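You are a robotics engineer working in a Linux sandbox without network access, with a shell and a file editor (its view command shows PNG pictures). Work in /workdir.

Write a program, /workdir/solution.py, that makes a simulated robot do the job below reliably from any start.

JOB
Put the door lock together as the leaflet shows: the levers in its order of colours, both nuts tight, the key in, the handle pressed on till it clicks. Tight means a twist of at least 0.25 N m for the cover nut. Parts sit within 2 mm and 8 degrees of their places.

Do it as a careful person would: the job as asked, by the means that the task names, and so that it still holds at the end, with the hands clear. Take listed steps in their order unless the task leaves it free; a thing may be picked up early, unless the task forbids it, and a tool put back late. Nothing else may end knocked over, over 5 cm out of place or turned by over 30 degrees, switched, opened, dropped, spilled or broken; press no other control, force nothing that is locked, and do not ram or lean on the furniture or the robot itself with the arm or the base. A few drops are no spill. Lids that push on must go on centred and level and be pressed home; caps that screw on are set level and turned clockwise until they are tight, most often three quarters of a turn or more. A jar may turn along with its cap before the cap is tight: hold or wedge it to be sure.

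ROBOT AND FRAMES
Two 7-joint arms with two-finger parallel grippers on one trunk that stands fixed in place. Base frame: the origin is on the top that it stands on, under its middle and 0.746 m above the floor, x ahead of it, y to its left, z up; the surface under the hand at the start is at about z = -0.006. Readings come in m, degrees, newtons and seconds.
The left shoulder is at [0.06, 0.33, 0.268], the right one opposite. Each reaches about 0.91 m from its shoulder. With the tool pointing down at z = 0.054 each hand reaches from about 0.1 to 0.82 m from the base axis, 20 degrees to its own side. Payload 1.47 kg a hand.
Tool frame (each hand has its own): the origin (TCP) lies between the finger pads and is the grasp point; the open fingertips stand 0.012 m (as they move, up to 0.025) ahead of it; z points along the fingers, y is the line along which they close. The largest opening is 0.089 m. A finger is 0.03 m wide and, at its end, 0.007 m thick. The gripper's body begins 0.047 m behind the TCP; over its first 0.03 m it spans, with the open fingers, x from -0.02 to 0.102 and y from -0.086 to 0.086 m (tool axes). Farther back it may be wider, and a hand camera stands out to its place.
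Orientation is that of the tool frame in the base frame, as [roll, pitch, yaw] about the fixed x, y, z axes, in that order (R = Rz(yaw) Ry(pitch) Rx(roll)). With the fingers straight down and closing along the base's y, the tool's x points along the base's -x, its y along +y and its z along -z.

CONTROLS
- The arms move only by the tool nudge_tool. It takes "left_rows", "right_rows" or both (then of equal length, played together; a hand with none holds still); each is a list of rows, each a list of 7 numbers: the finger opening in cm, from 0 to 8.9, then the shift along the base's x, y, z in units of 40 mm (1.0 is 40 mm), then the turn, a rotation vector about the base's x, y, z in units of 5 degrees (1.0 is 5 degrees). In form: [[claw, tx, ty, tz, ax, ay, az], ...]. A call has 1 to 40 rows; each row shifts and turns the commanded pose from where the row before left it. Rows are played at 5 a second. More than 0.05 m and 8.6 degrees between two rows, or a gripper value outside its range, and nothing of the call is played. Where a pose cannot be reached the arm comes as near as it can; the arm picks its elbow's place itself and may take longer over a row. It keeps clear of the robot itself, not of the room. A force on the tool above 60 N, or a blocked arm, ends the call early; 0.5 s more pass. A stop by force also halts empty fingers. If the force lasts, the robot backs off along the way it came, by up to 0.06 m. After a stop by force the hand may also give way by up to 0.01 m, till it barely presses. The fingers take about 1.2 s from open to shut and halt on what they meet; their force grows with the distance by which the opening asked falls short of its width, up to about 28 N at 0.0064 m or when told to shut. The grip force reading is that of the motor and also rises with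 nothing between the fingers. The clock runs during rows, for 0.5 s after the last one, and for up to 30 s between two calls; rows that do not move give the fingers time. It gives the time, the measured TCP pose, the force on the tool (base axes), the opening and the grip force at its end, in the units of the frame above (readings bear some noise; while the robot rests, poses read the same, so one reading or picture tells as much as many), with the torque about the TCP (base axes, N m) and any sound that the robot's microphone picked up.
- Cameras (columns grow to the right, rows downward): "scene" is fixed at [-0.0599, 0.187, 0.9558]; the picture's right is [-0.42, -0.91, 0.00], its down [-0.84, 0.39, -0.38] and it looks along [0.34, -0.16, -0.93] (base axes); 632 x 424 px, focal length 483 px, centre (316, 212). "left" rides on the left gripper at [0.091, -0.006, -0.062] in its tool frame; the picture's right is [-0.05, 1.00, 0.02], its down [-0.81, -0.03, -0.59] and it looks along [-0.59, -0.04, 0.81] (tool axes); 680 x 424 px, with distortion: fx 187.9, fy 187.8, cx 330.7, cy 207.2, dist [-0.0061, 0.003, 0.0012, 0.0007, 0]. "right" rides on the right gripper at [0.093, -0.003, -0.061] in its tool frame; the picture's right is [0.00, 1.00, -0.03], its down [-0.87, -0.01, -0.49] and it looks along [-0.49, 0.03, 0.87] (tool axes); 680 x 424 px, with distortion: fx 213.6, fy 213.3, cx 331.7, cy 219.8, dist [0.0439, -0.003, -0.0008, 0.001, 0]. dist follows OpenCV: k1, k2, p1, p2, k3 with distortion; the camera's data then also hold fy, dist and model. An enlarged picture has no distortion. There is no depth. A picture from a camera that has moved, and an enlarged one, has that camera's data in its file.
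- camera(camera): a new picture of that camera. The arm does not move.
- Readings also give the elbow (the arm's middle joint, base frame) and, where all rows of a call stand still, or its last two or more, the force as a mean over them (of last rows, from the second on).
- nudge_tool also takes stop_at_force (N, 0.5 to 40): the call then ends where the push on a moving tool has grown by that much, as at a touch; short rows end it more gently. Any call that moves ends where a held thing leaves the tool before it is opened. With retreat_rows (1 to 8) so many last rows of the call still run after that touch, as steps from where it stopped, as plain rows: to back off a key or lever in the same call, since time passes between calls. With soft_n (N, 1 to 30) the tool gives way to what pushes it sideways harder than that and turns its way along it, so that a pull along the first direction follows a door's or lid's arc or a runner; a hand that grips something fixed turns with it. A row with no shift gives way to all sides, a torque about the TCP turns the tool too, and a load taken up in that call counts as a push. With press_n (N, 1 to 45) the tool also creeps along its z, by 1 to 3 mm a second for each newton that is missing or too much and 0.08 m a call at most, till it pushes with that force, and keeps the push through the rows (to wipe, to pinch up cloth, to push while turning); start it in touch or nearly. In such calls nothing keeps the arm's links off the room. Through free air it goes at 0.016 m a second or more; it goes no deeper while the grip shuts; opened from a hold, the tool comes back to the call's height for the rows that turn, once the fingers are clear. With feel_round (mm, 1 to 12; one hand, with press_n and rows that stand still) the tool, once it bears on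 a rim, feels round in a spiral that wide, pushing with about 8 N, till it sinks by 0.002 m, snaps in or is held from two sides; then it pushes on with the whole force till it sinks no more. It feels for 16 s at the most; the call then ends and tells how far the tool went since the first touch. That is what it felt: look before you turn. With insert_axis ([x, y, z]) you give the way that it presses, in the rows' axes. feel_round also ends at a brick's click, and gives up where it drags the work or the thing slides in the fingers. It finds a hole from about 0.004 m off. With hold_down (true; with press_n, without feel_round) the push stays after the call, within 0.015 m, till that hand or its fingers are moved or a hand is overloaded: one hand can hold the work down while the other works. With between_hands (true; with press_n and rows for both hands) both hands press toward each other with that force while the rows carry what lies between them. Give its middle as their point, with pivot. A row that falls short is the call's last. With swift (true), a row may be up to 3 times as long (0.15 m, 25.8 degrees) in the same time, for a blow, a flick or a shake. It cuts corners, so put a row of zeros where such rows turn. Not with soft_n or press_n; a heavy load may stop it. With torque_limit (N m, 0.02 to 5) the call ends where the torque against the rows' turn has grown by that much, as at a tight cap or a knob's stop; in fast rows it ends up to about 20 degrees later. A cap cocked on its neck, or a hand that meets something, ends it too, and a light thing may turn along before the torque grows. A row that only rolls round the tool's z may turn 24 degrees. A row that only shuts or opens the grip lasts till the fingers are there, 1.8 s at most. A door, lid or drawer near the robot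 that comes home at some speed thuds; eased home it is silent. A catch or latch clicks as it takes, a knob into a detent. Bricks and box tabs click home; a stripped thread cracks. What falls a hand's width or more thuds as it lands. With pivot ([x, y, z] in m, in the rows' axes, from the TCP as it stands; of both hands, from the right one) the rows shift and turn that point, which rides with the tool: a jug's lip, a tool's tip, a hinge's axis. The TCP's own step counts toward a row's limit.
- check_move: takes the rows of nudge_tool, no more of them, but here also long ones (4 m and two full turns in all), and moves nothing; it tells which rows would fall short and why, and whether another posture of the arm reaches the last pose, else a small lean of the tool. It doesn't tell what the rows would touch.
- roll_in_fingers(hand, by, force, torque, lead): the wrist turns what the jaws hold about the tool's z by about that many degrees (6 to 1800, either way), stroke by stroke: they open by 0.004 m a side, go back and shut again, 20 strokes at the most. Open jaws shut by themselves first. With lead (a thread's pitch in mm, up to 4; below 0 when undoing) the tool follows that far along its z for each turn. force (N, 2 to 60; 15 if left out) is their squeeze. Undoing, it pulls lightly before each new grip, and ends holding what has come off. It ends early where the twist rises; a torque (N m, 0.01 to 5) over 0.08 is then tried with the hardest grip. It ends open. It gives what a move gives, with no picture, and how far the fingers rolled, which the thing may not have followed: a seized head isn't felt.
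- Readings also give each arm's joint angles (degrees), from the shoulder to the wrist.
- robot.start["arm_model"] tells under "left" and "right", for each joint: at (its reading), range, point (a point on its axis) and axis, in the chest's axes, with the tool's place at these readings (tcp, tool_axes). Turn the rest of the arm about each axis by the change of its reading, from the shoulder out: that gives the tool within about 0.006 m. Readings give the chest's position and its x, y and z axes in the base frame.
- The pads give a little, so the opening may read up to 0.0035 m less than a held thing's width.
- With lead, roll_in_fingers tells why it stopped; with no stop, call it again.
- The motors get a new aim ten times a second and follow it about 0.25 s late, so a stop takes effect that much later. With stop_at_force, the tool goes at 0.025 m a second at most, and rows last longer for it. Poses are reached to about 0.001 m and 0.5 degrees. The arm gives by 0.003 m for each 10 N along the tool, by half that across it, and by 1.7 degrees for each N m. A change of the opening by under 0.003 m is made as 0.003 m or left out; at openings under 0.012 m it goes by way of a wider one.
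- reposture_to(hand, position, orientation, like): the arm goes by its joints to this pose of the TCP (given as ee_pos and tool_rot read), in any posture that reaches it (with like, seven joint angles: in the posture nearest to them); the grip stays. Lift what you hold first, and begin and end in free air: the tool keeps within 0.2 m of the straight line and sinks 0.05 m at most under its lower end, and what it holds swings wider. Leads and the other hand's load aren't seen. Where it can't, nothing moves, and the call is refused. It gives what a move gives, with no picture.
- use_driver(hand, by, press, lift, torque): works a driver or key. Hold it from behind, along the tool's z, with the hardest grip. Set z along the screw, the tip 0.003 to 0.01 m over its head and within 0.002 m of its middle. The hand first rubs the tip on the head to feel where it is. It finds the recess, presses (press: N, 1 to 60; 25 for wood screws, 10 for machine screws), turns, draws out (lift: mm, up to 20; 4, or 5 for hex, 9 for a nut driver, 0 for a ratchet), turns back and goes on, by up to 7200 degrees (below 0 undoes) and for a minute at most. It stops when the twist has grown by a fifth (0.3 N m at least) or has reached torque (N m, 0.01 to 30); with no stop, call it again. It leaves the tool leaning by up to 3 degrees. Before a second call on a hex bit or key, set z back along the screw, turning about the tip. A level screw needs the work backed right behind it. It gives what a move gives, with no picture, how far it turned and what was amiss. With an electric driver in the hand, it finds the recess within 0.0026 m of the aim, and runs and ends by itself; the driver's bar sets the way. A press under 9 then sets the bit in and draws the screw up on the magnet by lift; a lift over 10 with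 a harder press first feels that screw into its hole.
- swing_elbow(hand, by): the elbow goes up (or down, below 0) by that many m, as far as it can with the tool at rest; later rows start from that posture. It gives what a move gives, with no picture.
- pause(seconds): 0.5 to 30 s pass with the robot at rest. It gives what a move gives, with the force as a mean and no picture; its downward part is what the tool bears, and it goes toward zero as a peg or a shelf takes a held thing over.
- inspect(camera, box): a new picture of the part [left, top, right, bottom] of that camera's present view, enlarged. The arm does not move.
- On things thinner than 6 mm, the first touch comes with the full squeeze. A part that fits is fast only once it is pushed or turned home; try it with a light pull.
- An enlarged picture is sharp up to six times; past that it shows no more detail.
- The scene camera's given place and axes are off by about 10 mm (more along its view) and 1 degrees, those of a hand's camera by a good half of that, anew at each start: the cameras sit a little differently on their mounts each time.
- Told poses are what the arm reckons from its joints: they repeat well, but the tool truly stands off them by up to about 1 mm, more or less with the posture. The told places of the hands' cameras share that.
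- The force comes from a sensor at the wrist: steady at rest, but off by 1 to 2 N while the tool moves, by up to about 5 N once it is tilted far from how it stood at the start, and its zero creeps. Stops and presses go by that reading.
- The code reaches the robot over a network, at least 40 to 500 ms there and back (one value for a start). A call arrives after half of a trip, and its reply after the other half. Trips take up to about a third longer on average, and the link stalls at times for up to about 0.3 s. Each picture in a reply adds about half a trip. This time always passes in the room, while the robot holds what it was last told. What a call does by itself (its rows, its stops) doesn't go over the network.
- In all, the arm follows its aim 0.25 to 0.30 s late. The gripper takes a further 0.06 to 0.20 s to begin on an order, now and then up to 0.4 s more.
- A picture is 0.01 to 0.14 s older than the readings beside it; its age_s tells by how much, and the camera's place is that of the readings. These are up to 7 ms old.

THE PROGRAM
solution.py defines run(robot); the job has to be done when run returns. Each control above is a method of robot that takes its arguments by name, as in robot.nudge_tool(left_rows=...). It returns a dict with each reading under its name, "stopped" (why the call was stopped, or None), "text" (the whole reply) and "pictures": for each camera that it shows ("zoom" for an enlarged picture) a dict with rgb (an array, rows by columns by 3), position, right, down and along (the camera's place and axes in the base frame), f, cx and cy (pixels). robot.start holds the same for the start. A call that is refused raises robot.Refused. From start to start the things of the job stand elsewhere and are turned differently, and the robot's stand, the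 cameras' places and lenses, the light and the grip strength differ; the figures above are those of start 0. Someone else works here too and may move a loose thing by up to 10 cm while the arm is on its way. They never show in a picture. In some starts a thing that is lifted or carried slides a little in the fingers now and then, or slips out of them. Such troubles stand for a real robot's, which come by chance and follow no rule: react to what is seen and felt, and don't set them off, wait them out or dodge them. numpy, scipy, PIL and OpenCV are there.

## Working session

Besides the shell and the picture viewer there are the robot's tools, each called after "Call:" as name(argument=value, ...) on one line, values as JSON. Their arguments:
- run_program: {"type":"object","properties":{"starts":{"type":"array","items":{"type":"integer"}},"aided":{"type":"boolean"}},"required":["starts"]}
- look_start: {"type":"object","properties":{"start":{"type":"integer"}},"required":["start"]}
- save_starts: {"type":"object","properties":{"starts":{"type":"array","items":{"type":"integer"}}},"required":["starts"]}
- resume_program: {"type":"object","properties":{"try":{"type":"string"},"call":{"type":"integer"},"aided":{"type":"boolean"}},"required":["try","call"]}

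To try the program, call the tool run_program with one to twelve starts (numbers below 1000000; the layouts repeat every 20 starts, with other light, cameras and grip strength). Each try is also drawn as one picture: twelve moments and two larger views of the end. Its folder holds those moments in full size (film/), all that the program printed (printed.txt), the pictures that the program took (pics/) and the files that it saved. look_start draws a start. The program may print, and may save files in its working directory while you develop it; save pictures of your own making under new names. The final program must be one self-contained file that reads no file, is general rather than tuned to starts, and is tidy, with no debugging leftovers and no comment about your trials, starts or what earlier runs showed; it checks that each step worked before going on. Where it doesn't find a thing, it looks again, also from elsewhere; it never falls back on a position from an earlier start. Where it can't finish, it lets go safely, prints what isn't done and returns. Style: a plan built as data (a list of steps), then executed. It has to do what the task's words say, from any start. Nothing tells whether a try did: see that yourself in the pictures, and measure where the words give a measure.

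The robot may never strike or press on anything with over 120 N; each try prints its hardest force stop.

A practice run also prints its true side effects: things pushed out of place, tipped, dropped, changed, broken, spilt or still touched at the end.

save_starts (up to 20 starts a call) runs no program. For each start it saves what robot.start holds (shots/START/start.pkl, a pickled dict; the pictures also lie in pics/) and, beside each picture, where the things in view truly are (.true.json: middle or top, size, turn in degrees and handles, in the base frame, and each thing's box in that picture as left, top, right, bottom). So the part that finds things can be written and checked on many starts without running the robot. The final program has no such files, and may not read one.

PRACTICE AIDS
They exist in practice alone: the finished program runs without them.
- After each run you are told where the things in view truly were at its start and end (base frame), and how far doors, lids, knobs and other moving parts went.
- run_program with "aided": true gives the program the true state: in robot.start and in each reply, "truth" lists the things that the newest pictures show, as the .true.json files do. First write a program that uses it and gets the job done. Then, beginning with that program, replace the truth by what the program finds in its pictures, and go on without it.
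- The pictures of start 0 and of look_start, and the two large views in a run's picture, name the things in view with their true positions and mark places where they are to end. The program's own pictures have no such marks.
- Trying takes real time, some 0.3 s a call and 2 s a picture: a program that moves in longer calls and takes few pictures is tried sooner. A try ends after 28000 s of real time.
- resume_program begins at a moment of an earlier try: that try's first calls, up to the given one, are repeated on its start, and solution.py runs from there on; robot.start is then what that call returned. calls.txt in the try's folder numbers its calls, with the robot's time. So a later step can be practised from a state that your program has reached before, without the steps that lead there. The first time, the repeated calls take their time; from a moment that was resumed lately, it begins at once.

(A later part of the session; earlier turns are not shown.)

```bash
cd /workdir && cat src/60_*.py; cat dev/full.py; cat dev/sum.sh
```

```text
# ---------------------------------------------------------------- the parts, their grips and their seats

LEVER_HUES = {"red": 355, "yellow": 45, "green": 120, "blue": 222}
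LEVERS = [f"{which} lever" for which in ("first", "second", "third", "fourth")]
LEVER_LABEL = np.array([(x, y, LEVER_THICKNESS) for x in range(11, 22, 2) for y in range(-4, 7, 2)])
UP, ACROSS = pose(), pose(yaw=90)
X_UP, X_DOWN, Y_UP, Y_DOWN = rotation(1, -90), rotation(1, 90), rotation(0, 90), rotation(0, -90)
LEAN_COSTS = {(0, 0): 0, (-20, 2): 10, (15, 2): 12, (-45, 2): 14, (28, 2): 18, (28, 4.5): 19, (1, 2): 22, (-1, 2): 22,
              (-20, 0): 24, (20, 0): 25, (30, 19): 26}
END_ON_COSTS = {(-20, 2): 22, (-45, 2): 45}


@dataclass
class Grip:
    """The point between the fingertips and the tool's heading, in a part's frame, and the width that is held.

    A tool that leans, toward its camera if by more than zero, has the fingers' lower corners beside that point.
    A grip has a cost if it keeps the camera from seeing what matters. A spare one cannot bring the part to its seat.
    """
    frame: np.ndarray
    width: float
    lean: float = 0.0
    beside: float = 0.0
    cost: float = 0.0
    spare: bool = False

    @property
    def slant(self):
        """How much lower the fingers' ends are at those corners than at the part."""
        return max(self.beside - 2, 0) * np.tan(np.radians(abs(self.lean)))

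    @property
    def sunk(self):
        """How far the corners are below the point, which only a tall part has room for."""
        return np.clip(self.frame[2, 3] - 10, 0, self.slant)

    @property
    def tool(self):
        side = np.sign(self.lean)
        leaning = pose(self.beside * side, 0, 4 - self.sunk) @ rotation(1, self.lean) @ pose(-11.85 * side, 0, -4)
        return self.frame @ leaning @ DOWN @ pose(z=-fingertip(self.width))

    def raised(self, height):
        return pose(*self.frame[:3, 2] * height) @ self.tool

    def lowest(self, place):
        """How low the fingers' rounded corners come when the part is at a place."""
        corners = [(*xy, fingertip(self.width) - 4) for xy in rectangle(-11.85, 11.85, -self.width / 2, self.width / 2)]
        return apply(place @ self.tool, corners)[:, 2].min() - 4

    def room(self, place, points):
        """How near the open fingers come to the points; what they would shut on counts as in their way, too."""
        shut, wide = (leeway(place @ self.tool, self.width + slack, points) for slack in (0, 5))
        return (min(shut, wide) if shut < -1.5 else wide) if self.width else shut

    def as_held(self, held):
        """The same grip on a part that has this pose in the tool's frame."""
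        return replace(self, frame=inv(self.tool @ held) @ self.frame)

    def clears(self, other):
        """Whether the hand has room to open beside fingers that hold the same part in another grip."""
        return leeway(inv(other.tool) @ self.tool, self.width + 10, draw_fingers(other.width).surface()) > 2


def grips(point, width, *headings, cost=0.0):
    return [Grip(pose(*point, heading), width, cost=cost) for heading in headings]


def spares(point, depth, width, *attitudes):
    """Spare grips for a part that has fallen into these attitudes; the fingertips go some depth below the point."""
    return [Grip(pose(*point) @ inv(attitude) @ pose(z=-depth, yaw=heading), width, spare=True)
            for attitude in attitudes for heading in (0, 180)]


def pinches(points):
    """Where pads that come from above and close along y find two sides of a body facing each other.

    Gives the point between the fingertips, the width there, and how far the hold is from the body's and pads' middles.
    """
    x, y, z = points.T
    for tip in {max(z.min() + 0.2, z.max() - depth) for depth in (5, 9, 14, 20, 28)}:
        for middle in np.arange(x.min() - 9, x.max() + 9, 3):
            between = y[(abs(x - middle) < 16) & (z > tip)]
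            on_pads = (abs(x - middle) < 10.5) & (z > tip + 2.1)
            if on_pads.any():
                ends = between.min(), between.max()
                one, other = (points[on_pads & (abs(y - end) < 0.5)][:, ::2] for end in ends)
                facing = one[(norm(one[:, None] - other) < 1 + 0.15 * np.ptp(ends)).any(1)]
                if len(facing) and 2 < np.ptp(ends) < 70:
                    hold = facing[:, 0].mean()
                    yield (middle, np.mean(ends), tip), np.ptp(ends), abs(hold - x.mean()) + abs(hold - middle)


def resized(T, size):
    return pose(*T[:3, 3] * (size - 1)) @ T


@dataclass(eq=False)
class Part:
    """A thing on the table.

    seat: its place in the case's frame; entry: the height in that frame at which it may first touch on its way in;
    period: the turn after which it looks the same, 0 if it is round; rest: its height over the table at the start;
    berth: middle and radius of the area on the stand where it waits; socketed: it stands in a hole there;
    drop: how far over its seat the fingers run out of room; mate: the part that it goes onto; wobble: how far it
    may lean; play: how far from its seat it may seem to be when it has been set in; weight: the most that it weighs;
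    clarity: the share of its edges that pictures from several sides can agree on.
    """
    name: str
    shape: Shape
    seat: np.ndarray = field(default_factory=pose)
    entry: float = RIM
    grips: list = ()
    period: float = 360
    rest: float = 0.0
    berth: tuple = None
    socketed: bool = False
    drop: float = 0.0
    mate: str = None
    coiled: bool = False
    wobble: float = 0.4
    play: float = 2.0
    weight: float = 1.8
    clarity: float = 1.0
    colour: str = None
    place: np.ndarray = None
    home: np.ndarray = None
    fitted: np.ndarray = None
    lost: bool = True
    disturbed: bool = False
    hemmed_in: int = 0
    tried: tuple = ()

    def scaled(self, size):
        return replace(self, shape=self.shape.scaled(size), seat=resized(self.seat, size), entry=self.entry * size,
                       grips=[replace(g, frame=resized(g.frame, size), width=g.width * size) for g in self.grips],
                       rest=self.rest * size, berth=self.berth and tuple(size * np.array(self.berth)))

    def span(self, grip):
        """How far it reaches below and above the fingertips."""
        heights = apply(inv(grip.frame), self.shape.surface())[:, 2]
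        return -heights.min(), heights.max()

    def leaning_grips(self):
        """Its grips with each lean that leaves enough of it between the pads, and the rest clear of the hand."""
        costs = LEAN_COSTS | END_ON_COSTS if self.socketed else LEAN_COSTS
        leaning = (replace(grip, lean=lean, beside=beside, cost=grip.cost + cost)
                   for (lean, beside), cost in costs.items() for grip in self.grips)
        return [grip for grip in leaning if self.span(grip)[1] + grip.sunk - grip.slant > 2.3
                and not (grip.spare and (grip.slant or leeway(grip.tool, grip.width + 3, self.shape.surface()) < 0))]

    def improvised_grips(self):
        """Spare grips for it as it lies now, closing along one of its own axes or level."""
        axes = [axis for axis in self.place[:3, :3].T if abs(axis[2]) < 0.72]
        level = [apply(pose(yaw=yaw), unit(axes[0] * (1, 1, 0))) for yaw in range(0, 180, 15)]
        for closing in axes + level:
            frame, ahead = pose(), unit(np.cross(closing, (0, 0, 1)))
            frame[:3, :3] = self.place[:3, :3].T @ np.c_[ahead, closing, np.cross(ahead, closing)]
            for point, width, off in pinches(self.shape.moved(inv(frame)).surface()):
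                for heading in (0, 180):
                    yield Grip(frame @ pose(*point, heading), width, cost=10 + off / 2, spare=True)

    def improvised_pushes(self):
        """Where shut fingertips can come down on it as it lies now."""
        points = apply(self.place, self.shape.surface())
        for *shift, yaw in itertools.product(range(-16, 17, 8), (-8, -5, -2.5, 0, 2.5, 5, 8), range(0, 360, 15)):
            frame = pose(*apply(self.place, self.shape.middle)[:2], 0, yaw_of(self.place)) @ pose(*shift, 0, yaw)
            heights = points[box_distance(apply(inv(frame), points)[:, :2], (-12, -6), (12, 6)) < 0, 2]
            if len(heights) > 20:
                yield Grip(inv(self.place) @ frame @ pose(z=heights.max()), 0, cost=norm(shift) / 4)

    def takeovers(self, hold):
        """The grips with which one hand can take it from the other's hold."""
        for plain, yaw in itertools.product(self.leaning_grips, range(0, 360, self.period or 90)):
            grip = replace(plain, frame=pose(yaw=yaw) @ plain.frame)
            if not grip.spare and grip.clears(hold) and hold.clears(grip):
                yield grip

    def laid(self, frame):
        """The pose in which it lies on the origin with one of its frames upright."""
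        points = apply(inv(frame), self.shape.surface())
        return pose(*-(points.min(0) + points.max(0))[:2] / 2, -points[:, 2].min()) @ inv(frame)

    @property
    def attitudes(self):
        """Its poses on the origin with each side up that it can be gripped from."""
        return list({tuple(grip.frame[:3, 2].round(2)): self.laid(grip.frame) for grip in self.grips}.values())

    @property
    def tumbles(self):
        """Its turns with any side up, evenly spread."""
        return [rotation(0, tilt) @ pose(yaw=yaw) for tilt in range(0, 181, 18)
                for yaw in np.linspace(0, self.period, int(self.period / 20 * np.sin(np.radians(tilt))) + 1, False)]

    @property
    def fallen(self):
        """Whether it may have fallen, and then lie anyhow."""
        return self.disturbed and bool(self.grips)

    def alike(self, T):
        """The poses in which it looks as it does in T."""
        return [T @ pose(yaw=yaw) for yaw in range(0, 360, self.period or 15)]

    def nearest(self, T, like):
        """Of the poses that look like T, the one that is turned most like another."""
        return min(self.alike(T), key=lambda option: abs(yaw_of(inv(option) @ like)))

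    def seated(self, T):
        """Whether a pose in the case's frame is its seat."""
        off, point = inv(self.nearest(self.seat, T)) @ T, self.shape.middle * (not self.socketed)
        turn = max(tilt_of(off), abs(yaw_of(off)) if self.period else 0)
        return norm(apply(off, point) - point) < self.play and turn < 2.2 * self.play


COVER_GRIPS = grips((4, -5.8, 3.8), 15.13, 0, 180) + grips((7.7, -3, 3.8), 32.63, 90, -90)
LATCH_GRIPS = (grips((14.8, -1.5, 10.5), 29.63, 90, -90) + spares((9.6, 0, 18.8), 8, 26.48, UP)
               + spares((-32, 7.65, 3.75), 4, 5.2, DOWN) + spares((-32, 7.65, 3.75), 4, 7.5, Y_UP, Y_DOWN))
DEAD_BOLT_GRIPS = (grips((16.75, 0, 6), 33.5, 90, -90) + spares((14, 0, 19.1), 10, 29.12, UP)
                   + spares((-57, 0.95, 0), 6, 21.12, DOWN) + spares((-43, 0, 1.72), 7, 3.45, Y_UP, Y_DOWN))
LEVER_GRIPS = (grips((41, 0, 0.2), 24.9, 0, 180) + spares((3, 0, 1.37), 1.17, 24.2, DOWN)
               + spares((22.8, 0, 1.37), 1.17, 60.75, ACROSS, ACROSS @ DOWN))
ROSE_GRIPS = grips((0, 0, 1.2), 40.6, 0) + spares((0, 0, 0), 6.6, 40.6, DOWN)[:1]
FOLLOWER_SIDES = X_UP @ pose(yaw=12), X_DOWN @ pose(yaw=-12)
FOLLOWER_GRIPS = (grips((0, 0, 16), 18.3, 0, 180) + grips((0, 0, 20), 18.3, *range(30, 360, 60))
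                  + spares((0, 0, 0), 10, 18.3, ACROSS @ DOWN) + spares((0, 8.1, 6.5), 4, 34.3, *FOLLOWER_SIDES)
                  + spares((0, 0, 12.37), 3, 24.75, *(ACROSS @ side for side in FOLLOWER_SIDES)))
NUT_GRIPS = (grips((0, 0, 12), 22.9, 0) + spares((0, 0, 0), 7, 13.4, DOWN)[:1] + spares((0, 0, 0.8), 7, 13.4, X_UP)
             + spares((0, 0, 9.5), 5, 19, ACROSS @ X_UP) + spares((0, 0, 13), 5, 22.9, rotation(1, -60)))
HANDLE_GRIPS = (grips((-12, 0, 31), 17.8, 0) + grips((-12, 0, 31), 17.8, 180, cost=25)
                + spares((-65, 0, 44.75), 6, 17.8, Y_UP, Y_DOWN)
                + spares((0, 0, 5), 6, 18.5, ACROSS @ Y_UP, ACROSS @ Y_DOWN))
SPRING_GRIPS = grips((0, 0, -2), 27.4, 90) + spares((0, 0, 0), 2.6, 2 * SPRING_RADIUS, UP)[:1]
KEY_GRIPS = (grips((0, 0, 52), 4.6, 90) + grips((0, 0, 52), 4.6, -90, cost=5)
             + spares((0, -3.6, 11), 2.3, 12.9, X_UP, X_DOWN)
             + spares((0, 0, 14), 2.8, 5.72, ACROSS @ Y_UP, ACROSS @ rotation(0, -81.3)))
SPINDLE_GRIPS = grips((0, 0, 43), 7.68, 0) + spares((0, 0, 10), 3, 7.68, X_UP)


def list_parts(size):
    parts = [
        Part("case", draw_case(), wobble=0.1),
        Part("stand", draw_stand(), wobble=0.1),
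        Part("cover", draw_cover(), pose(z=RIM), 39.5, COVER_GRIPS, rest=15.5, weight=10),
        Part("latch bolt", draw_latch(), pose(56.4, 31.0, FLOOR), RIM, LATCH_GRIPS, weight=4.5),
        Part("dead bolt", draw_dead_bolt(), pose(52.2, -11.65, FLOOR), RIM, DEAD_BOLT_GRIPS, weight=6),
        *(Part(name, draw_lever(), pose(*PIVOT, 6.2 + layer * LEVER_THICKNESS), RIM, LEVER_GRIPS, rest=15)
          for layer, name in enumerate(LEVERS)),
        Part("rose", draw_rose(), pose(*HUB, LID), 59.4, ROSE_GRIPS, period=0, mate="spindle"),
        Part("follower", draw_follower(), pose(*HUB, FLOOR), RIM, FOLLOWER_GRIPS, play=2.7),
        *(Part(f"{which} nut", draw_nut(), pose(*stud, LID + THREAD), 39.5, NUT_GRIPS, period=0, play=3)
          for which, stud in zip(("first", "second"), STUDS)),
        Part("spacer", draw_spacer(), pose(*PIVOT, 17.2), RIM, grips((0, 0, 0.6), 15.56, 0), period=0),
        Part("handle", draw_handle(), pose(*HUB, 35.4), 59.4, HANDLE_GRIPS, rest=STAND_TOP, berth=(15, 30, 40),
             mate="spindle", wobble=1.5, play=7, weight=3.5),
        Part("spring", draw_spring(), pose(41.7, 26.1, 14.1), 28, SPRING_GRIPS, period=180, rest=26.3,
             berth=(50, -16, 38), drop=9.4, coiled=True, play=7, clarity=0.8),
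        Part("key", draw_key(), pose(*KEYWAY, FLOOR), LID, KEY_GRIPS, rest=2.9, berth=(-14.75, -18.35, 5),
             socketed=True, mate="cover", wobble=2, play=3.5, weight=0.5),
        Part("spindle", draw_spindle(), pose(*HUB, FLOOR), LID, SPINDLE_GRIPS, period=90, rest=2.9,
             berth=(-67.7, -18.3, 5), socketed=True, mate="follower", wobble=2, play=3, weight=0.5),
    ]
    return {part.name: part.scaled(size) for part in parts}


def colour_of(pixels):
    """The lever colour that the pixels show, if any."""
    if len(pixels):
        hue, saturation, _ = cv2.cvtColor(np.float32([[np.median(pixels, axis=0)]]), cv2.COLOR_RGB2HSV)[0, 0]
        if saturation > 0.08:
            return min(LEVER_HUES, key=lambda colour: abs(wrap(hue - LEVER_HUES[colour])))
    return None
import sys; sys.path.insert(0,'/workdir/dev')
import hooks
import lock as K
hooks.STATE['echo']=False
def run(robot):
    try: K.run(robot)
    finally: hooks.save(truth=robot.start.get('truth'))
#!/bin/bash
# sum.sh RUN: setbacks, sounds, slips per start
for d in /workdir/runs/$1*; do echo "--- $(basename $d)"; awk '/^== /{tag=$0; sub(/ cpu.*/,"",tag)} /Trying|Setback|LOOSE|EXAMINED|MEETING|CHOOSE|DROP|together|Stopped|heard|left the tool|feel_round|REFUSED|GAVE/{if(tag!=last){print tag; last=tag}; l=$0; if(l==prev){n++} else {print substr(l,1,'${2:-170}')}; prev=l}' $d/log.txt; done
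```

```bash
cd /workdir && cat src/65_*.py
```

```text
# ---------------------------------------------------------------- finding things on the bench

SURVEY_X, SURVEY_HEIGHT = 330.0, 400.0
GLIMPSED, FOUND, CONFIRMED, CERTAIN = 0.3, 0.4, 0.46, 0.58
ASKEW = 0.06
LEDGES = 0, 8, 16, 24, 32
STRAY = 320.0


class Defeat(Exception):
    """The job cannot be finished."""


def overhead(x, y, z, yaws=range(0, 360, 30)):
    """Camera poses that look straight down; at yaw 0 the hand is on the camera's left."""
    return [pose(x, y, z, yaw + 180) @ DOWN for yaw in yaws]


def around(point, reach):
    return np.array([(*corner, 0) for corner in rectangle(-reach, reach, -reach, reach)]) + point


class Bench:
    """The two arms, and what is known of the things on the table."""

    def __init__(self, robot):
        self.room, self.size, self.parts, self.views = Room(), 1.0, list_parts(1.0), []
        readings = dict(robot.start)
        left, right = self.arms = [Arm(robot, hand, readings, self.room) for hand in HANDS]
        left.other, right.other = right, left
        centres, radii, _ = arm_spheres(right.hand, right.joints)
        self.room.right = min(self.room.right, (centres[:, 1] - radii).min())

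    @property
    def case(self):
        return self.parts["case"]

    @property
    def stand(self):
        return self.parts["stand"]

    @property
    def loose(self):
        return [part for part in self.parts.values() if not part.lost and part.fitted is None]

    def assembly(self, but=None):
        """The case with what is in it so far, in the case's frame."""
        return sum((part.shape.moved(part.fitted).weighted(0.5) for part in self.parts.values()
                    if part.fitted is not None and part is not but), self.case.shape)

    def surroundings(self, but=None):
        """All things other than one; a lower copy of the case's rim stands for the faces of its walls."""
        shapes = [part.shape.moved(part.place) for part in self.loose if part not in (but, self.case)]
        walls = Shape(self.case.shape.edges).stressed(RIM - 2, 0).moved(pose(z=-9))
        return sum(shapes, (self.assembly(but) + walls).moved(self.case.place))

    def look_of(self, part, place=None):
        """What shows of a thing: the case with its contents, and a shaft as far as it stands out of the stand."""
        if part.socketed and self.berthed(part, place):
            return part.shape.stressed(STAND_TOP - part.rest, 0)
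        return self.assembly() if part is self.case else part.shape

    def berth(self, part):
        return self.stand.place @ pose(*part.berth[:2], part.rest)

    def expected(self, part):
        """Where a part was last, or should wait; None if it may lie anywhere."""
        if part.place is not None:
            return apply(part.place, part.shape.middle)[:2]
        return self.berth(part)[:2, 3] if part.berth else None

    def berthed(self, part, place):
        """Whether a place is the one on the stand where a part waits."""
        if not part.berth or place is None or self.stand.place is None:
            return False
        off = inv(self.berth(part)) @ place
        return norm(off[:2, 3]) < part.berth[2] + 3 and abs(off[2, 3]) < 6 and tilt_of(off) < 15

    def socket(self, part):
        """The hole in the stand or in the lock that a part stands in, if any."""
        holes = (self.berth(part), self.case.place @ part.seat) if part.socketed and tilt_of(part.place) < 15 else ()
        return next((part.nearest(hole, part.place) for hole in holes if norm((hole - part.place)[:3, 3]) < 9), None)

    def vacancies(self, part, grip):
        """Poses in which a gripped part can be laid on the table where it, or one not much smaller, has lain."""
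        for yaw in range(0, 360 if grip.spare else part.period or 1, 90):
            T = pose(yaw=yaw) @ part.laid(grip.frame)
            extent = part.shape.moved(T).extent
            for other in self.parts.values():
                gone = other.home is not None and (other is part or other.fitted is not None)
                if gone and np.all((extent - other.shape.extent)[:2] < 32):
                    yield other.home @ T

    def place_of(self, thing):
        return thing.place if thing.fitted is None else self.case.place @ thing.fitted

    def beside(self, thing, points):
        """How far points are beside a thing, seen from above."""
        edges = thing.shape.edges[:, :2]
        return box_distance(apply(inv(self.place_of(thing)), points)[..., :2], edges.min(0), edges.max(0))

    def colour_fits(self, part, T, views):
        """Whether a labelled part shows the right colour; its brass back glares, or is like the yellow one's face."""
        label = apply(T, LEVER_LABEL)
        shown = colour_of(max(views, key=lambda view: view.merit(label).sum()).colours(label))
        if part.colour is None or tilt_of(T) < 90:
            return part.colour in (None, shown)
        taken = [self.place_of(other) for other in self.parts.values() if other.colour == "yellow" and not other.lost]
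        return shown in ("yellow", None) and all(norm(apply(T - place, part.shape.middle)) > 8 for place in taken)

    def accept(self, part):
        """Counts a part as fitted if it lies in its seat; tells whether it does."""
        if part.fitted is None and part.seated(inv(self.case.place) @ part.place):
            part.fitted = inv(self.case.place) @ part.place
        return part.fitted is not None

    def note(self, part, place):
        for other in self.parts.values():
            if part is self.stand and self.berthed(other, other.place):
                other.place = place @ inv(part.place) @ other.place
        if part.coiled:
            roll = rotation(0, np.degrees(np.arctan2(*place[2, 1:3])))
            part.shape, place = part.shape.moved(roll), place @ inv(roll)
        if part.grips and not part.rest and not part.tried:
            part.home = pose(*apply(place, part.shape.middle)[:2], self.room.table, yaw_of(place))
        part.place, part.lost = place, False

    def visit(self, cameras):
        """Brings the hand that gets there most easily to one of the camera poses."""
        options = [(*self.room.best_posture(arm.hand, camera @ inv(arm.mount)), arm)
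                   for camera in cameras for arm in self.arms if arm.part is None]
        options = [(cost + norm(q - arm.joints) / 300, q, arm) for cost, q, arm in options if cost < np.inf]
        for _, q, arm in sorted(options, key=lambda option: option[0])[:4]:
            with contextlib.suppress(Setback):
                arm.travel(q)
                arm.grip(WIDE_OPEN)
                arm.calibrate()
                return arm
        raise Setback("no camera gets to where it should look")

    def hover(self, point, height):
        """Brings a camera over a point, or else part of the way there from the case."""
        for x, y in np.linspace(point[:2], self.case.place[:2, 3], 5)[:3]:
            with contextlib.suppress(Setback):
                return self.visit(overhead(x, y, self.room.table + height))
        raise Setback("no camera gets to where it should look")

    def sweep(self, x, y, yaws):
        """Pictures of a strip across the table, if a camera gets over it."""
        with contextlib.suppress(Setback):
            arm = self.visit(overhead(x, y, SURVEY_HEIGHT, yaws))
            for across, along in itertools.product(((-340, 20), (-20, 340)), ((-300, -50), (-70, 180))):
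                tile = [(*corner, SURVEY_HEIGHT) for corner in rectangle(*across, *along)]
                self.views.append(arm.look(apply(arm.tool @ arm.mount, tile), 1.0))

    def close_chart(self, point, reach, cell, views):
        """A chart of the table round a point; fresh pictures of it are added to the views."""
        point = np.r_[point[:2], self.room.table + 20]
        arm = self.hover(point, 300)
        views += [arm.look(around(corner, 0.6 * reach), 1.0) for corner in around(point, reach / 2)]
        return Chart(views, point - reach, point + reach, cell)

    def may_lie(self, part, points):
        """Which points a part may lie at: not far off, not on its twin, nor on other things unless it was disturbed."""
        sheet, *corners = self.room.blocks["leaflet"]
        free = (self.room.distance(points) > -60) & (box_distance(apply(inv(sheet), points), *corners) > 3)
        if self.expected(part) is not None:
            free &= norm(points[..., :2] - self.expected(part)) < STRAY
        for other in self.parts.values():
            twin = not part.colour and np.array_equal(other.shape.edges, part.shape.edges)
            if other is not part and not other.lost and (twin or other.fitted is None and not part.disturbed):
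                free &= self.beside(other, points) > 2
        return free

    def sightings(self, part, chart, count=6):
        """What looks like a part on a chart, the likeliest first."""
        found = []
        if part.berth and not self.stand.lost:
            berth = self.berth(part)
            found += chart.candidates(self.look_of(part, berth), berth[2, 3], yaw_of(berth) + np.array([-45, 45]),
                                      count + 2, lambda points: norm(points - berth[:3, 3]) < part.berth[2])
        rests = [(UP, height) for height in {0, part.rest} if not part.berth]
        if part.fallen:
            rests = itertools.product(part.attitudes, LEDGES)
        for attitude, height in rests:
            shape, yaws = self.look_of(part).moved(attitude), (0, 360 if abs(attitude[2, 2]) < 0.9 else part.period)
            found += [replace(f, pose=f.pose @ attitude) for f in chart.candidates(
                shape, self.room.table + height, yaws, count, lambda points: self.may_lie(part, points))]
        return ranked(found)

    def find(self, part, chart):
        for found in self.sightings(part, chart):
            if found.score > (FOUND if part.berth else CONFIRMED) and self.colour_fits(part, found.pose, chart.views):
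                return self.note(part, found.pose)

    def judged(self, part, found, views):
        """A fit, marked down if the part would be in the table or hover over it, or shows the wrong colour."""
        points = apply(found.pose, part.shape.surface())
        height = points[:, 2].min() - self.room.table
        borne = any(not thing.lost and self.beside(thing, points).min() < 0 for thing in (self.case, self.stand))
        doubt = 0.3 * (height < -3) + 0.15 * (not borne and height > 3 + (0 if part.berth else part.rest))
        return replace(found, score=(found.score / part.clarity - doubt) * self.colour_fits(part, found.pose, views))

    def circle(self, point, reach):
        """Pictures of the place round a point from three sides."""
        return [self.hover(spot, 235).look(around(point, reach), 1.0) for spot in disc(65, *point[:2], 3)]

    def examine(self, part, point):
        """The best fit of a part at a point, level or askew."""
        reach, slack = norm(part.shape.extent) / 2 + 8, (3, 3, 4, part.wobble, part.wobble, 4)
        views, fits = self.circle(point, reach), []
        for view in views:
            fits += self.sightings(part, Chart([view], point - reach, point + reach, reach / 60), 1)[:4]
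        fits = ranked(match(self.look_of(part, f.pose), f.pose, views, slack) for f in fits)
        if part.fallen:
            plausible = (found for found in fits[::-1] if self.colour_fits(part, found.pose, views))
            for level in {round(tilt_of(found.pose) / 90): found for found in plausible}.values():
                askew = match(part.shape, level.pose, views, (3, 3, 4, 8, 8, 4), (0, 0, 6, 16, 16, 0))
                fits.append(replace(askew, score=askew.score - ASKEW))
        return ranked(self.judged(part, found, views) for found in fits)[0]

    def rummage(self, part, spot):
        """The best fit of a part that lies at any angle on other things, not in them: from afar, then from close by."""
        def judge(found):
            sunk = things.holds(apply(pose(z=1.5) @ found.pose, part.shape.surface())).mean()
            return self.judged(part, replace(found, score=found.score - ASKEW - sunk), views)

        point, things = np.r_[spot, self.room.table + 15], self.surroundings(part)
        for reach in (100, norm(part.shape.extent) / 2 + 8):
            views = self.circle(point, reach)
            best = tumbled_fits(part.shape, part.tumbles, views, point, reach, judge)[0]
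            point = apply(best.pose, part.shape.middle)
        return best

    def finds(self, part, spot, views, examined):
        """The fits of a part at the likeliest points round a spot that have not been examined yet."""
        def promise(found):
            return found.score - norm(apply(found.pose, part.shape.middle)[:2] - spot) / 1500

        chart, limit = self.close_chart(spot, 180, 1.0, views), len(examined) + 3
        for found in sorted(self.sightings(part, chart), key=promise, reverse=True):
            point = apply(found.pose, part.shape.middle)
            new = len(examined) < limit and all(norm((point - other)[:2]) > 12 for other in examined)
            if new and found.score > GLIMPSED and self.colour_fits(part, found.pose, views):
                examined.append(point)
                yield self.examine(part, point)
        if part.fallen:
            yield self.rummage(part, spot)

    def seek(self, part):
        """Looks for a lost part, round where it is expected and in the case, and then all over the bench."""
        last, case, views, examined, best = self.expected(part), self.expected(self.case), [], [], Fit(None)
        if last is None:
            spots = [(x, case[1] + y) for y in (-130, 130, 400, -400) for x in (440, 190)]
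        else:
            spots = [last] * (1 if part.disturbed else 2) + [case] * int(25 < norm(case - last) < STRAY)
            spots += list(disc(130, *last, 5))
        for spot, enough in zip(spots, CONFIRMED + np.linspace(0.05, -0.01, len(spots))):
            with contextlib.suppress(Setback):
                for found in self.finds(part, spot, views, examined):
                    best = ranked([best, found])[0]
                    if best.score > CERTAIN:
                        break
            if best.score > enough:
                self.note(part, best.pose)
                return self.fence()
            part.disturbed = True
        if part.place is None or not part.grips:
            raise Defeat(f"the {part.name} is nowhere to be found")
        part.place = None
        return self.seek(part)

    def fence(self):
        """Keeps the arms from whatever stands to the left of this job's things, and from the wall to their right."""
        left = max(apply(part.place, part.shape.middle)[1] for part in self.parts.values() if not part.lost)
        sheet, low, high = UNSEEN_LEAFLET
        self.room.blocks["other leaflet"] = sheet, low, (-left - 70, *high[1:])
        self.room.blocks["other job"] = pose(), (130, left + 70, -50), (700, 1200, self.room.table + CLUTTER)


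def find_case(bench):
    """Finds the case; seen from several heights, it tells the parts' size and the table's height."""
    room, shape = bench.room, draw_case()
    shift = len(bench.views)
    for y, yaw in ((250, 180), (20, 0), (-190, 0)):
        bench.sweep(SURVEY_X - shift, y - 2 * shift, [yaw])
    chart = Chart(bench.views, (10, -800), (640, 540), 2.5)
    rough = chart.candidates(shape, room.table, height_slack=6, stretch=0.03)[0]
    if rough.score < GLIMPSED:
        raise Setback("the case is not to be found")
    x, y, room.table = rough.pose[:3, 3]
    room.right = min(room.right, y - 100)
    lows = [pose(x, y, room.table + 85, yaw) @ pose(-15) @ DOWN for yaw in range(0, 360, 30)]
    cost, q, arm, low = min(((*room.best_posture(arm.hand, pose(z=120) @ low, low), arm, low)
                             for arm in bench.arms for low in lows), key=lambda option: option[0])
    if cost == np.inf:
        raise Setback("the case is out of reach")
    arm.travel(q)
    arm.calibrate()
    found, eyes, rays = rough, [], []
    for height in (120, 80, 40, 0):
        arm.move(pose(z=height) @ low)
        view = arm.look(apply(rough.pose, shape.sample(200)))
        for reach in (6, 3):
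            found = match(shape.scaled(rough.size), found.pose, [view], (4, 4, 4, 0.5, 0.5, 2), (8, 8, 8, 0, 0, 0),
                          reach=reach, sure=0.6)
        if found.score < CONFIRMED:
            raise Setback("the case is not where it was seen")
        eyes.append(view.camera[:3, 3])
        rays.append(found.pose[:3, 3] - eyes[-1])
    spread = rays - np.mean(rays, axis=0)
    stretch = -np.sum(spread * eyes) / np.sum(spread ** 2)
    if (eyes + stretch * np.array(rays)).std(0).max() > 1.5:
        raise Setback("the case moved while it was measured")
    x, y, room.table = eyes[-1] + stretch * rays[-1]
    bench.size = stretch * rough.size
    bench.parts = list_parts(bench.size)
    bench.note(bench.case, pose(x, y, room.table, yaw_of(found.pose)))
    arm.rise()
    if y < -100:
        bench.sweep(SURVEY_X, max(room.right + 60, y - 220), [0])


def find_leaflet(bench, y):
    """Looks for the leaflet from in front of it; gives the arm that looks, and the sheet's pose and size."""
    arm = bench.visit([pose(320, y, 380, -90) @ rotation(0, 48) @ DOWN @ pose(yaw=roll)
                       for roll in (0, 30, 150, 180, 210, 330)])
    views = [arm.look(apply(arm.tool @ arm.mount, around((x, 0, 400), 200)), 1.0) for x in (-160, 160)]
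    chart, room, fits = Chart(bench.views + views, (400, y - 400), (760, y + 400), 2.5), bench.room, []
    for size in np.arange(0.8, 1.2, 0.02):
        sheet = draw_leaflet().scaled(size)
        for guess in chart.search(Shape(sheet.edges[sheet.edges[:, 2] < 175 * size]), room.table, (-120, -60), 2):
            found = fit(sheet, guess, views, (4, 4, 1, 0.3, 0.3, 2), 8, 0.01)
            fits.append(replace(found, size=size * found.size))
    best = max(fits, key=lambda found: found.score * min(found.seen, 500))
    if best.score < 0.62:
        raise Setback("the leaflet is not to be found")
    sheet = best.pose @ LEAFLET_SLOPE
    room.blocks["leaflet"] = sheet, best.size * np.array([-222, 0, -300]), best.size * np.array([222, 322, 0])
    room.back = apply(sheet, (0, 322 * best.size, 0))[0] + 20
    return arm, sheet, best.size


def read_leaflet(bench):
    """Reads the order of the levers' colours from the leaflet's panels, from as many places as it takes."""
    order = [None] * len(LEVERS)
    for shift in (0, 60, -60, 150, -150):
        with contextlib.suppress(Setback):
            arm, sheet, size = find_leaflet(bench, bench.case.place[1, 3] + shift)
            for k, label in enumerate(LEAFLET_LABELS):
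                patch = apply(sheet, size * np.vstack([around((*label, 0), reach) for reach in (0.5, 1, 1.5, 2, 2.5)]))
                order[k] = colour_of(arm.look(patch).colours(patch)) or order[k]
            if set(order) == set(LEVER_HUES):
                for name, colour in zip(LEVERS, order):
                    bench.parts[name].colour = colour
                return
    raise Defeat("the leaflet's colours cannot be read")


def find_parts(bench):
    y = bench.case.place[1, 3]
    chart = Chart(bench.views, (10, y - 520), (640, y + 520))
    for part in bench.parts.values():
        if part.lost and not part.berth:
            bench.find(part, chart)
    bench.fence()
    bench.room.right = min(bench.room.right, bench.surroundings().edges[:, 1].min() - 130)
    if bench.stand.lost:
        bench.seek(bench.stand)
    chart = bench.close_chart(apply(bench.stand.place, (0, 10, 0)), 125, 0.7, [])
    for part in bench.parts.values():
        if part is bench.stand or part.berth:
            bench.find(part, chart)
        if part.lost:
            bench.seek(part)
```

```bash
cd /workdir && cat src/10_*.py src/50_*.py src/55_*.py
```

```text
"""Assembles the mortice lock as its leaflet shows.

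The hand cameras find the parts and measure them against drawings of their edges. The plan is a list of
steps, each of which picks one part, seats it, and checks the result. Lengths are in mm, angles in degrees.
"""
import contextlib
import functools
import itertools
import re
from dataclasses import dataclass, field, replace

import cv2
import numpy as np
from scipy.spatial.transform import Rotation


# ---------------------------------------------------------------- geometry

def rotation(axis, angle):
    """4 x 4 turn (or a stack of them) about the x, y or z axis (0, 1, 2)."""
    a = np.radians(np.asarray(angle, float))
    T = np.tile(np.eye(4), a.shape + (1, 1))
    i, j = (axis + 1) % 3, (axis + 2) % 3
    T[..., i, i] = T[..., j, j] = np.cos(a)
    T[..., j, i] = np.sin(a)
    T[..., i, j] = -np.sin(a)
    return T


def pose(x=0.0, y=0.0, z=0.0, yaw=0.0):
    T = rotation(2, yaw)
    T[:3, 3] = x, y, z
    return T


def twist(v):
    """Pose from a shift and a rotation vector."""
    T = pose(*v[:3])
    T[:3, :3] = cv2.Rodrigues(np.radians(np.asarray(v[3:6], float)))[0]
    return T


def turn_of(T):
    return Rotation.from_matrix(T[:3, :3]).as_rotvec(degrees=True)


def twist_of(T):
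    return np.r_[T[:3, 3], turn_of(T)]


def yaw_of(T):
    return np.degrees(np.arctan2(T[1, 0], T[0, 0]))


def tilt_of(T):
    return np.degrees(np.arccos(np.clip(T[2, 2], -1, 1)))


def apply(T, points):
    return np.asarray(points, float) @ T[:3, :3].T + T[:3, 3]


def carried(T, points):
    """The points as each of a stack of poses moves them."""
    return points @ np.swapaxes(T[..., :3, :3], -1, -2) + T[..., None, :3, 3]


def wrap(angle, period=360.0):
    return (angle + period / 2) % period - period / 2


def norm(v):
    return np.linalg.norm(v, axis=-1)


def unit(v):
    return v / np.maximum(norm(v), 1e-9)[..., None]


def box_distance(points, low, high):
    """Distance from an upright box, negative inside it."""
    beyond = np.maximum(np.subtract(low, points), np.subtract(points, high))
    return norm(np.maximum(beyond, 0)) + np.minimum(beyond.max(-1), 0)


inv = np.linalg.inv
DOWN = rotation(0, 180)
# ---------------------------------------------------------------- room for the arms

CLUTTER, RACKS = 85.0, 18.0
HOVER = 100.0
BODY_MARGIN, FLANGE_MARGIN, BASE_ROOM = 18.0, 130.0, 92.0
FINGER_EDGES = np.array([(*corner, z) for corner in rectangle(-15, 15, -20, 20) for z in range(24, -20, -6)])
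UNSEEN_LEAFLET = pose(430, 0, 0, -90) @ LEAFLET_SLOPE, (-900, 0, -300), (900, 330, 0)
HOME = {"left": np.array([5.0, -20, 0, 70, 0, 130, 0]), "right": np.array([-40.0, -35, 20, 80, 0, 135, 0])}
PARKED = {hand: arm_spheres(other, HOME[other])[:2] for hand, other in (HANDS, HANDS[::-1])}


def sphere_gap(centres, radii, others, other_radii, axis=(-1, -2)):
    """The least gap between two sets of spheres; with axis -1, for each of the first set."""
    squares = ((centres ** 2).sum(-1)[..., None] + (others ** 2).sum(-1)[..., None, :]
               - 2 * centres @ np.swapaxes(others, -1, -2))
    return (np.sqrt(np.maximum(squares, 0)) - radii[:, None] - other_radii).min(axis)


def from_base(points):
    """The level way to each point from the axis of the nearer arm's base."""
    return points[..., :2] - np.where(points[..., 1:2] > 0, SHOULDER["left"][:2], SHOULDER["right"][:2])


def trespass(tool):
    """How far the fingers are inside the zone that the robot keeps free round a base; it is narrower at the table."""
    points = carried(tool, FINGER_EDGES)
    way, flare = from_base(points), np.interp(points[..., 2], (0, 35, 90, 120), (-35, 0, 0, 9))
    return (66.5 + 19 * np.maximum(unit(way)[..., 0], 0.6) + flare - norm(way)).max(-1)


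def skirting(tool):
    """A tool pose, shifted out of that zone."""
    return pose(*unit(from_base(apply(tool, (0, 0, 24)))) * max(trespass(tool) + 1.5, 0)) @ tool


def joint_path(*stations):
    return np.vstack([np.linspace(a, b, int(np.abs(b - a).max() / 5) + 3) for a, b in itertools.pairwise(stations)])


@dataclass
class Room:
    """What the arms keep clear of. Walls are taken to stand just beyond what has been seen of the table."""
    table: float = -5.0
    right: float = -440.0
    back: float = 660.0
    blocks: dict = field(default_factory=lambda: {"leaflet": UNSEEN_LEAFLET})
    refused: dict = field(default_factory=lambda: {hand: [] for hand in HANDS})

    def distance(self, points):
        pole = norm(points[..., :2] - (-40, 0)) - np.where(points[..., 2] < 110, 65, 45)
        gaps = [points[..., 1] - self.right, self.back - points[..., 0], pole]
        return np.min(gaps + [box_distance(apply(inv(T), points), *ends) for T, *ends in self.blocks.values()], axis=0)

    def clearance(self, hand, q, load=None):
        """How near an arm comes to the room or the robot. A load, as points on the tool, also clears the clutter."""
        (centres, radii, links), tool = arm_spheres(hand, q), link_poses(hand, q)[-1]
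        arm, near, far = (links > 0) & (links < 8), links < 2, links > 4
        over_table = centres[..., 2] - self.table - np.where(links < 7, CLUTTER, RACKS)
        to_robot = np.minimum(sphere_gap(centres[..., far, :], radii[far], centres[..., near, :], radii[near]),
                              sphere_gap(centres, radii, *PARKED[hand]))
        gaps = [(self.distance(centres) - radii)[..., arm].min(-1),
                3 * (norm(from_base(centres[..., -2, :])) - FLANGE_MARGIN), -40 * trespass(tool),
                ((over_table - radii) * np.where(links < 7, 1, 3))[..., arm].min(-1),
                np.maximum(to_robot - BODY_MARGIN, to_robot / 2)]
        if load is not None:
            points = carried(tool, load)
            gaps += [self.distance(points).min(-1), 4 * (points[..., 2].min(-1) - self.table - CLUTTER),
                     sphere_gap(points, np.zeros(len(load)), centres[..., near, :], radii[near])]
        return np.min(gaps, axis=0)

    def strain(self, hand, q):
        """How awkward each posture is; infinite where it would touch something."""
        gap = self.clearance(hand, q)
        spare = np.c_[np.minimum(q - JOINT_LOW, JOINT_HIGH - q), q[:, 3] - 23]
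        cost = (q[:, 2] ** 2 + q[:, 4] ** 2) / 80 ** 2 + (5 * np.exp(-spare / 12) + 50 * np.exp(-spare / 4)).sum(1)
        cost += 8 * np.exp(-gap / 20) + 40 * np.exp(-gap / 6)
        for posture in self.refused[hand]:
            cost += np.select([norm((q - posture)[:, :6]) < near for near in (15, 30)], (np.inf, 20))
        return np.where(gap > 5, cost, np.inf)

    def best_posture(self, hand, high, low=None, wrist=1):
        """The strain and joint angles at tool pose `high`, from which the tool can go straight on to `low`.

        The wrist should bend to the side that the sign of `wrist` tells: bending it over swings the tool wide.
        """
        q = postures(hand, skirting(high))
        below = q if low is None else postures(hand, low)
        if not len(q) or not len(below):
            return np.inf, None
        jump = np.abs(q[:, None] - below)[..., [0, 2, 4, 6]].max(-1)
        cost = (self.strain(hand, q) + (self.strain(hand, below) + (jump / 25) ** 4).min(1)) / 2
        cost += 25 * (wrist * q[:, 5] < 0)
        return cost.min(), q[cost.argmin()]


def route(room, hand, start, goal, load, other=None):
    """Postures that lead from start to goal, each reached by turning all joints evenly, or None."""
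    def gaps(q):
        gap = room.clearance(hand, q, load)
        return gap if other is None else np.minimum(gap, sphere_gap(*arm_spheres(hand, q)[:2], *other))

    def free(a, b):
        path = joint_path(a, b)
        trail = link_poses(hand, path)[-1][:, :3, 3]
        chord = np.linspace(trail[0], trail[-1], 20)
        if norm(trail[:, None] - chord).min(1).max() > 170 or trail[:, 2].min() < chord[:, 2].min() - 40:
            return False
        gap = gaps(path)
        gone = np.arange(len(gap)) - 2
        return np.all(gap >= np.minimum(15, np.minimum(gap[0] + gone, gap[-1] + gone[::-1])))

    if other is not None and sphere_gap(*arm_spheres(hand, goal)[:2], *other) < 0:
        return None
    if free(start, goal):
        return [goal]
    lifts = np.array([(0, -up, 0, -out, 0, up + out, 0) for up, out in ((6, 0), (3, 10), (15, 0), (10, 20), (25, -10))])
    lifted = (np.linspace(start, goal, 5)[:, None] + lifts).reshape(-1, 7)
    scatter = np.random.default_rng(0).normal(size=(24, *lifted.shape)) * np.linspace(5, 40, 24)[:, None, None]
    vias = np.vstack([lifted, np.r_[start[:6], goal[6]], np.r_[goal[:6], start[6]], *(lifted + scatter)])
    vias = np.clip(vias, JOINT_LOW + 10, JOINT_HIGH - 10)
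    trees = [[start]], [[goal]]
    for via in vias[gaps(vias) > 15]:
        nearest = [sorted(tree, key=lambda way: 40 * len(way) + norm(way[-1] - via))[:3] for tree in trees]
        out, back = ways = [next((way + [via] for way in some if free(way[-1], via)), None) for some in nearest]
        if out and back:
            return out[1:] + back[-2::-1]
        for tree, way in zip(trees, ways):
            tree += [way] if way else []
    return None
# ---------------------------------------------------------------- driving an arm

WIDE_OPEN = 89.0
BARE_HAND = np.array([(x, y, 25.0) for x in (-16, 16) for y in (-45, 45)] + [(102, 0, -47)])


class Setback(Exception):
    """Something went wrong that a fresh attempt may mend."""


def camera_pose(picture):
    T = pose(*1000 * np.asarray(picture["position"]))
    T[:3, :3] = Rotation.from_matrix(np.c_[picture["right"], picture["down"], picture["along"]]).as_matrix()
    return T


class Arm:
    """One arm with its gripper and its camera."""

    def __init__(self, robot, hand, readings, room):
        self.robot, self.hand, self.readings, self.room = robot, hand, readings, room
        self.other = self.part = self.hold = self.held = self.source = None
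        self.aim = self.tool = self.told_pose()
        self.station, self.offers = self.joints, 0
        self.opening, self.calibrated, self.pressing, self.clicked = WIDE_OPEN, False, False, False
        self.lens = robot.camera(camera=hand)["pictures"][hand]
        self.told_mount = self.mount = inv(self.tool) @ camera_pose(self.lens)

    def reading(self, name):
        return np.array(self.readings[f"{self.hand}_{name}"], float)

    def told_pose(self):
        T = pose(*1000 * self.reading("ee_pos"))
        T[:3, :3] = Rotation.from_euler("xyz", self.reading("tool_rot"), degrees=True).as_matrix()
        return T

    @property
    def joints(self):
        return self.reading("joint angles") * JOINT_SIGN[self.hand]

    @property
    def gap(self):
        return 1000 * float(self.reading("finger_gap"))

    @property
    def holding(self):
        return self.part is not None and self.gap > max(self.hold.width - 4 - 3 * self.hold.spare, self.opening + 1.2)

    @property
    def load(self):
        """Points of the hand and of what it holds, in the tool's frame."""
        return BARE_HAND if self.part is None else np.vstack([BARE_HAND, apply(self.held, self.part.shape.sample(40))])

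    @property
    def fingers(self):
        return draw_fingers(self.gap).moved(self.tool)

    @property
    def spheres(self):
        """Centres and radii of the spheres that enclose the arm and what it holds."""
        centres, radii, _ = arm_spheres(self.hand, self.joints)
        points = apply(self.tool, self.load[len(BARE_HAND):])
        return np.vstack([centres, points]), np.r_[radii, np.full(len(points), 8)]

    def call(self, control, **arguments):
        try:
            reply = getattr(self.robot, control)(**arguments)
        except self.robot.Refused as refusal:
            raise Setback(f"the robot refused {control}: {refusal}") from refusal
        self.readings.update(reply)
        self.tool = self.told_pose()
        self.clicked |= bool(re.search("heard.*(snap|click)", reply["text"]))
        return reply

    def steer(self, *targets, step=25.0, turn=8.0, **options):
        """Leads the aim through the tool poses, straight but for the bases, by at most `step` and `turn` a row."""
        rows, targets = [], [skirting(target) for target in targets]
        for a, b in itertools.pairwise((self.aim, *targets)):
            shift, swing = b[:3, 3] - a[:3, 3], turn_of(b @ inv(a))
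            n = int(max(norm(shift) / step, norm(swing) / turn)) + 1
            trail = [skirting(pose(*shift * k / n) @ a @ twist(np.r_[0, 0, 0, turn_of(inv(a) @ b) * k / n]))[:3, 3]
                     for k in range(1, n)]
            for stride in np.diff([a[:3, 3], *trail, b[:3, 3]], axis=0):
                rows.append([self.opening / 10, *(stride / 40).tolist(), *(swing / 5 / n).tolist()])
        for first in range(0, len(rows), 40):
            reply = self.call("nudge_tool", **{f"{self.hand}_rows": rows[first:first + 40]}, **options)
            if reply["stopped"]:
                break
        self.aim = targets[-1]
        return reply

    def move(self, *targets, step=25.0, turn=8.0, **options):
        """Goes through the tool poses, and checks that the hand has followed."""
        reply = self.steer(*targets, step=step, turn=turn, **options)
        miss = np.inf if reply["stopped"] or "press_n" in options else norm((self.tool - self.aim)[:3, 3])
        if miss > 10 or "out of reach" in reply["text"]:
            self.aim = self.tool
        if miss > 20 and (miss < np.inf or not options):
            self.room.refused[self.hand] += [self.station, self.joints]
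            raise Setback(f"the {self.hand} hand did not get there: {reply['stopped'] or 'out of reach'}")
        return reply

    def creep(self, target, force=4.0, step=1.0):
        """Goes toward a pose until it touches something; tells whether it did."""
        return bool(self.move(target, step=step, stop_at_force=force)["stopped"])

    def lower(self, depth, force=4.0, step=1.0):
        return self.creep(pose(z=-depth) @ self.aim, force, step)

    def weigh(self):
        self.call("pause", seconds=0.6)
        return -self.reading("ft_force")[2]

    def press(self, force, rows=1, *targets, **options):
        """Pushes straight down for some rows, and on the way through any further poses."""
        self.pressing = True
        self.move(*[self.aim] * rows, *targets, press_n=force, insert_axis=[0, 0, -1], **options)

    def push_till_click(self, forces):
        """Pushes with one force after another until it clicks or the fingers slide off, then eases off."""
        start, tare = self.aim, self.reading("ft_force")
        for force in forces:
            if self.clicked or norm((self.tool - start)[:3, 3]) > 10:
                break
            lack = force + self.reading("ft_force") - tare
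            self.steer(pose(*np.clip(lack / 2, -2, 2)) @ self.aim, stop_at_force=15)
        self.move(start, pose(z=10) @ start, step=3)

    def lift_off(self):
        """Ends a push; the arm has sprung under it, so the tool only follows after a while."""
        start = self.tool[2, 3]
        for _ in range(8):
            if self.pressing:
                self.move(pose(z=15) @ self.aim, step=5)
                self.pressing = self.tool[2, 3] < start + 10

    def rise(self):
        """Lifts the hand and its load straight up, clear of the things on the table."""
        self.lift_off()
        lack = self.room.table + HOVER - apply(self.aim, self.load)[:, 2].min()
        if lack > 1:
            self.move(*(pose(z=lack * share) @ self.aim for share in np.linspace(0.2, 1, int(lack / 15) + 2) ** 2))

    def grip(self, opening):
        if opening != self.opening:
            self.opening = float(opening)
            self.call("nudge_tool", **{f"{self.hand}_rows": [[self.opening / 10] + [0.0] * 6]})

    def reposture(self, q):
        """Turns the joints evenly to a posture; tells whether the robot would."""
        T = link_poses(self.hand, q)[-1]
        try:
            reply = self.call("reposture_to", hand=self.hand, position=(T[:3, 3] / 1000).tolist(),
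                              orientation=Rotation.from_matrix(T[:3, :3]).as_euler("xyz", degrees=True).tolist(),
                              like=(q * JOINT_SIGN[self.hand]).tolist())
        except Setback:
            return False
        self.aim = self.tool if reply["stopped"] else T
        if reply["stopped"]:
            raise Setback(f"the {self.hand} arm was stopped: {reply['stopped']}")
        return True

    def follow(self, stations):
        """Goes through postures. A refused stretch is taken in short steps, close to a base by straight ones."""
        for goal in itertools.filterfalse(self.reposture, stations):
            steps = np.linspace(self.joints, goal, int(norm(goal - self.joints) / 30) + 2)[1:]
            for q in itertools.filterfalse(self.reposture, steps):
                self.move(link_poses(self.hand, q)[-1])
                if norm(q - self.joints) > 40:
                    raise Setback(f"the {self.hand} arm does not get into its posture")

    def way_to(self, goal):
        return route(self.room, self.hand, self.joints, goal, self.load, self.other.spheres)

    def go(self, goal):
        """Goes to a posture through free air; one that it cannot get to is shunned from then on."""
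        stations, self.station = self.way_to(goal), goal
        try:
            if not stations:
                raise Setback(f"the {self.hand} arm finds no free way")
            self.follow(stations)
        except Setback:
            self.room.refused[self.hand].append(goal)
            raise

    def park(self):
        """Goes home; if the other arm bars the way, that one goes first."""
        if norm(self.joints - HOME[self.hand]) > 20:
            for arm in [self] if self.way_to(HOME[self.hand]) else [self.other, self]:
                arm.go(HOME[arm.hand])

    def travel(self, goal):
        """Goes to a posture once the other arm is out of the way."""
        self.other.park()
        self.go(goal)

    def look(self, points, margin=1.1):
        """An enlarged picture that holds as many of the points as the camera sees."""
        lens = self.lens
        ahead = apply(inv(self.tool @ self.mount), points)
        ahead = np.clip(ahead / np.maximum(ahead[:, 2:], 1), -2, 2)
        matrix = np.array([[lens["f"], 0, lens["cx"]], [0, lens.get("fy", lens["f"]), lens["cy"]], [0, 0, 1]])
        uv = cv2.projectPoints(ahead, np.zeros(3), np.zeros(3), matrix, np.array(lens.get("dist", [0] * 5), float))[0]
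        size = np.array(lens["rgb"].shape[1::-1])
        low, high = np.clip([uv.min((0, 1)), uv.max((0, 1))], 0, size)
        half = size * np.clip(margin * ((high - low) / size).max(), 1 / 6, 0.9) / 2
        middle = np.clip((low + high) / 2, half, size - half)
        frame = np.rint(np.r_[middle - half, middle + half]).astype(int).tolist()
        picture = self.call("inspect", camera=self.hand, box=frame)["pictures"]["zoom"]
        self.tool = tool = camera_pose(picture) @ inv(self.told_mount)
        return View(picture["rgb"], tool @ self.mount, picture["f"], np.array([picture["cx"], picture["cy"]]) - 0.5,
                    (self.fingers + self.other.fingers).weighted(0), tool)

    def calibrate(self):
        """Finds how the camera truly sits on the hand from pictures of the fingers."""
        if self.calibrated:
            return
        self.grip(WIDE_OPEN)
        fingers = draw_fingers(self.gap)
        points = fingers.edges[:, :3]
        views = [replace(self.look(apply(self.tool, points[side * points[:, 1] > 0]), 1.4), screens=Shape())
                 for side in (-1, 1)]
        tool, slack = views[-1].tool, (4, 4, 4, 0.6, 0.6, 0.6)
        starts = (tool @ pose(*shift) for shift in itertools.product((-9, -3, 3, 9), repeat=3))
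        best = max((fit(fingers, start, views, slack, 8) for start in starts), key=lambda f: f.score)
        best = fit(fingers, best.pose, views, slack, 1)
        if best.score < 0.55:
            raise Setback(f"the {self.hand} camera cannot make out the fingers")
        self.mount, self.calibrated = inv(best.pose) @ tool @ self.mount, True
```

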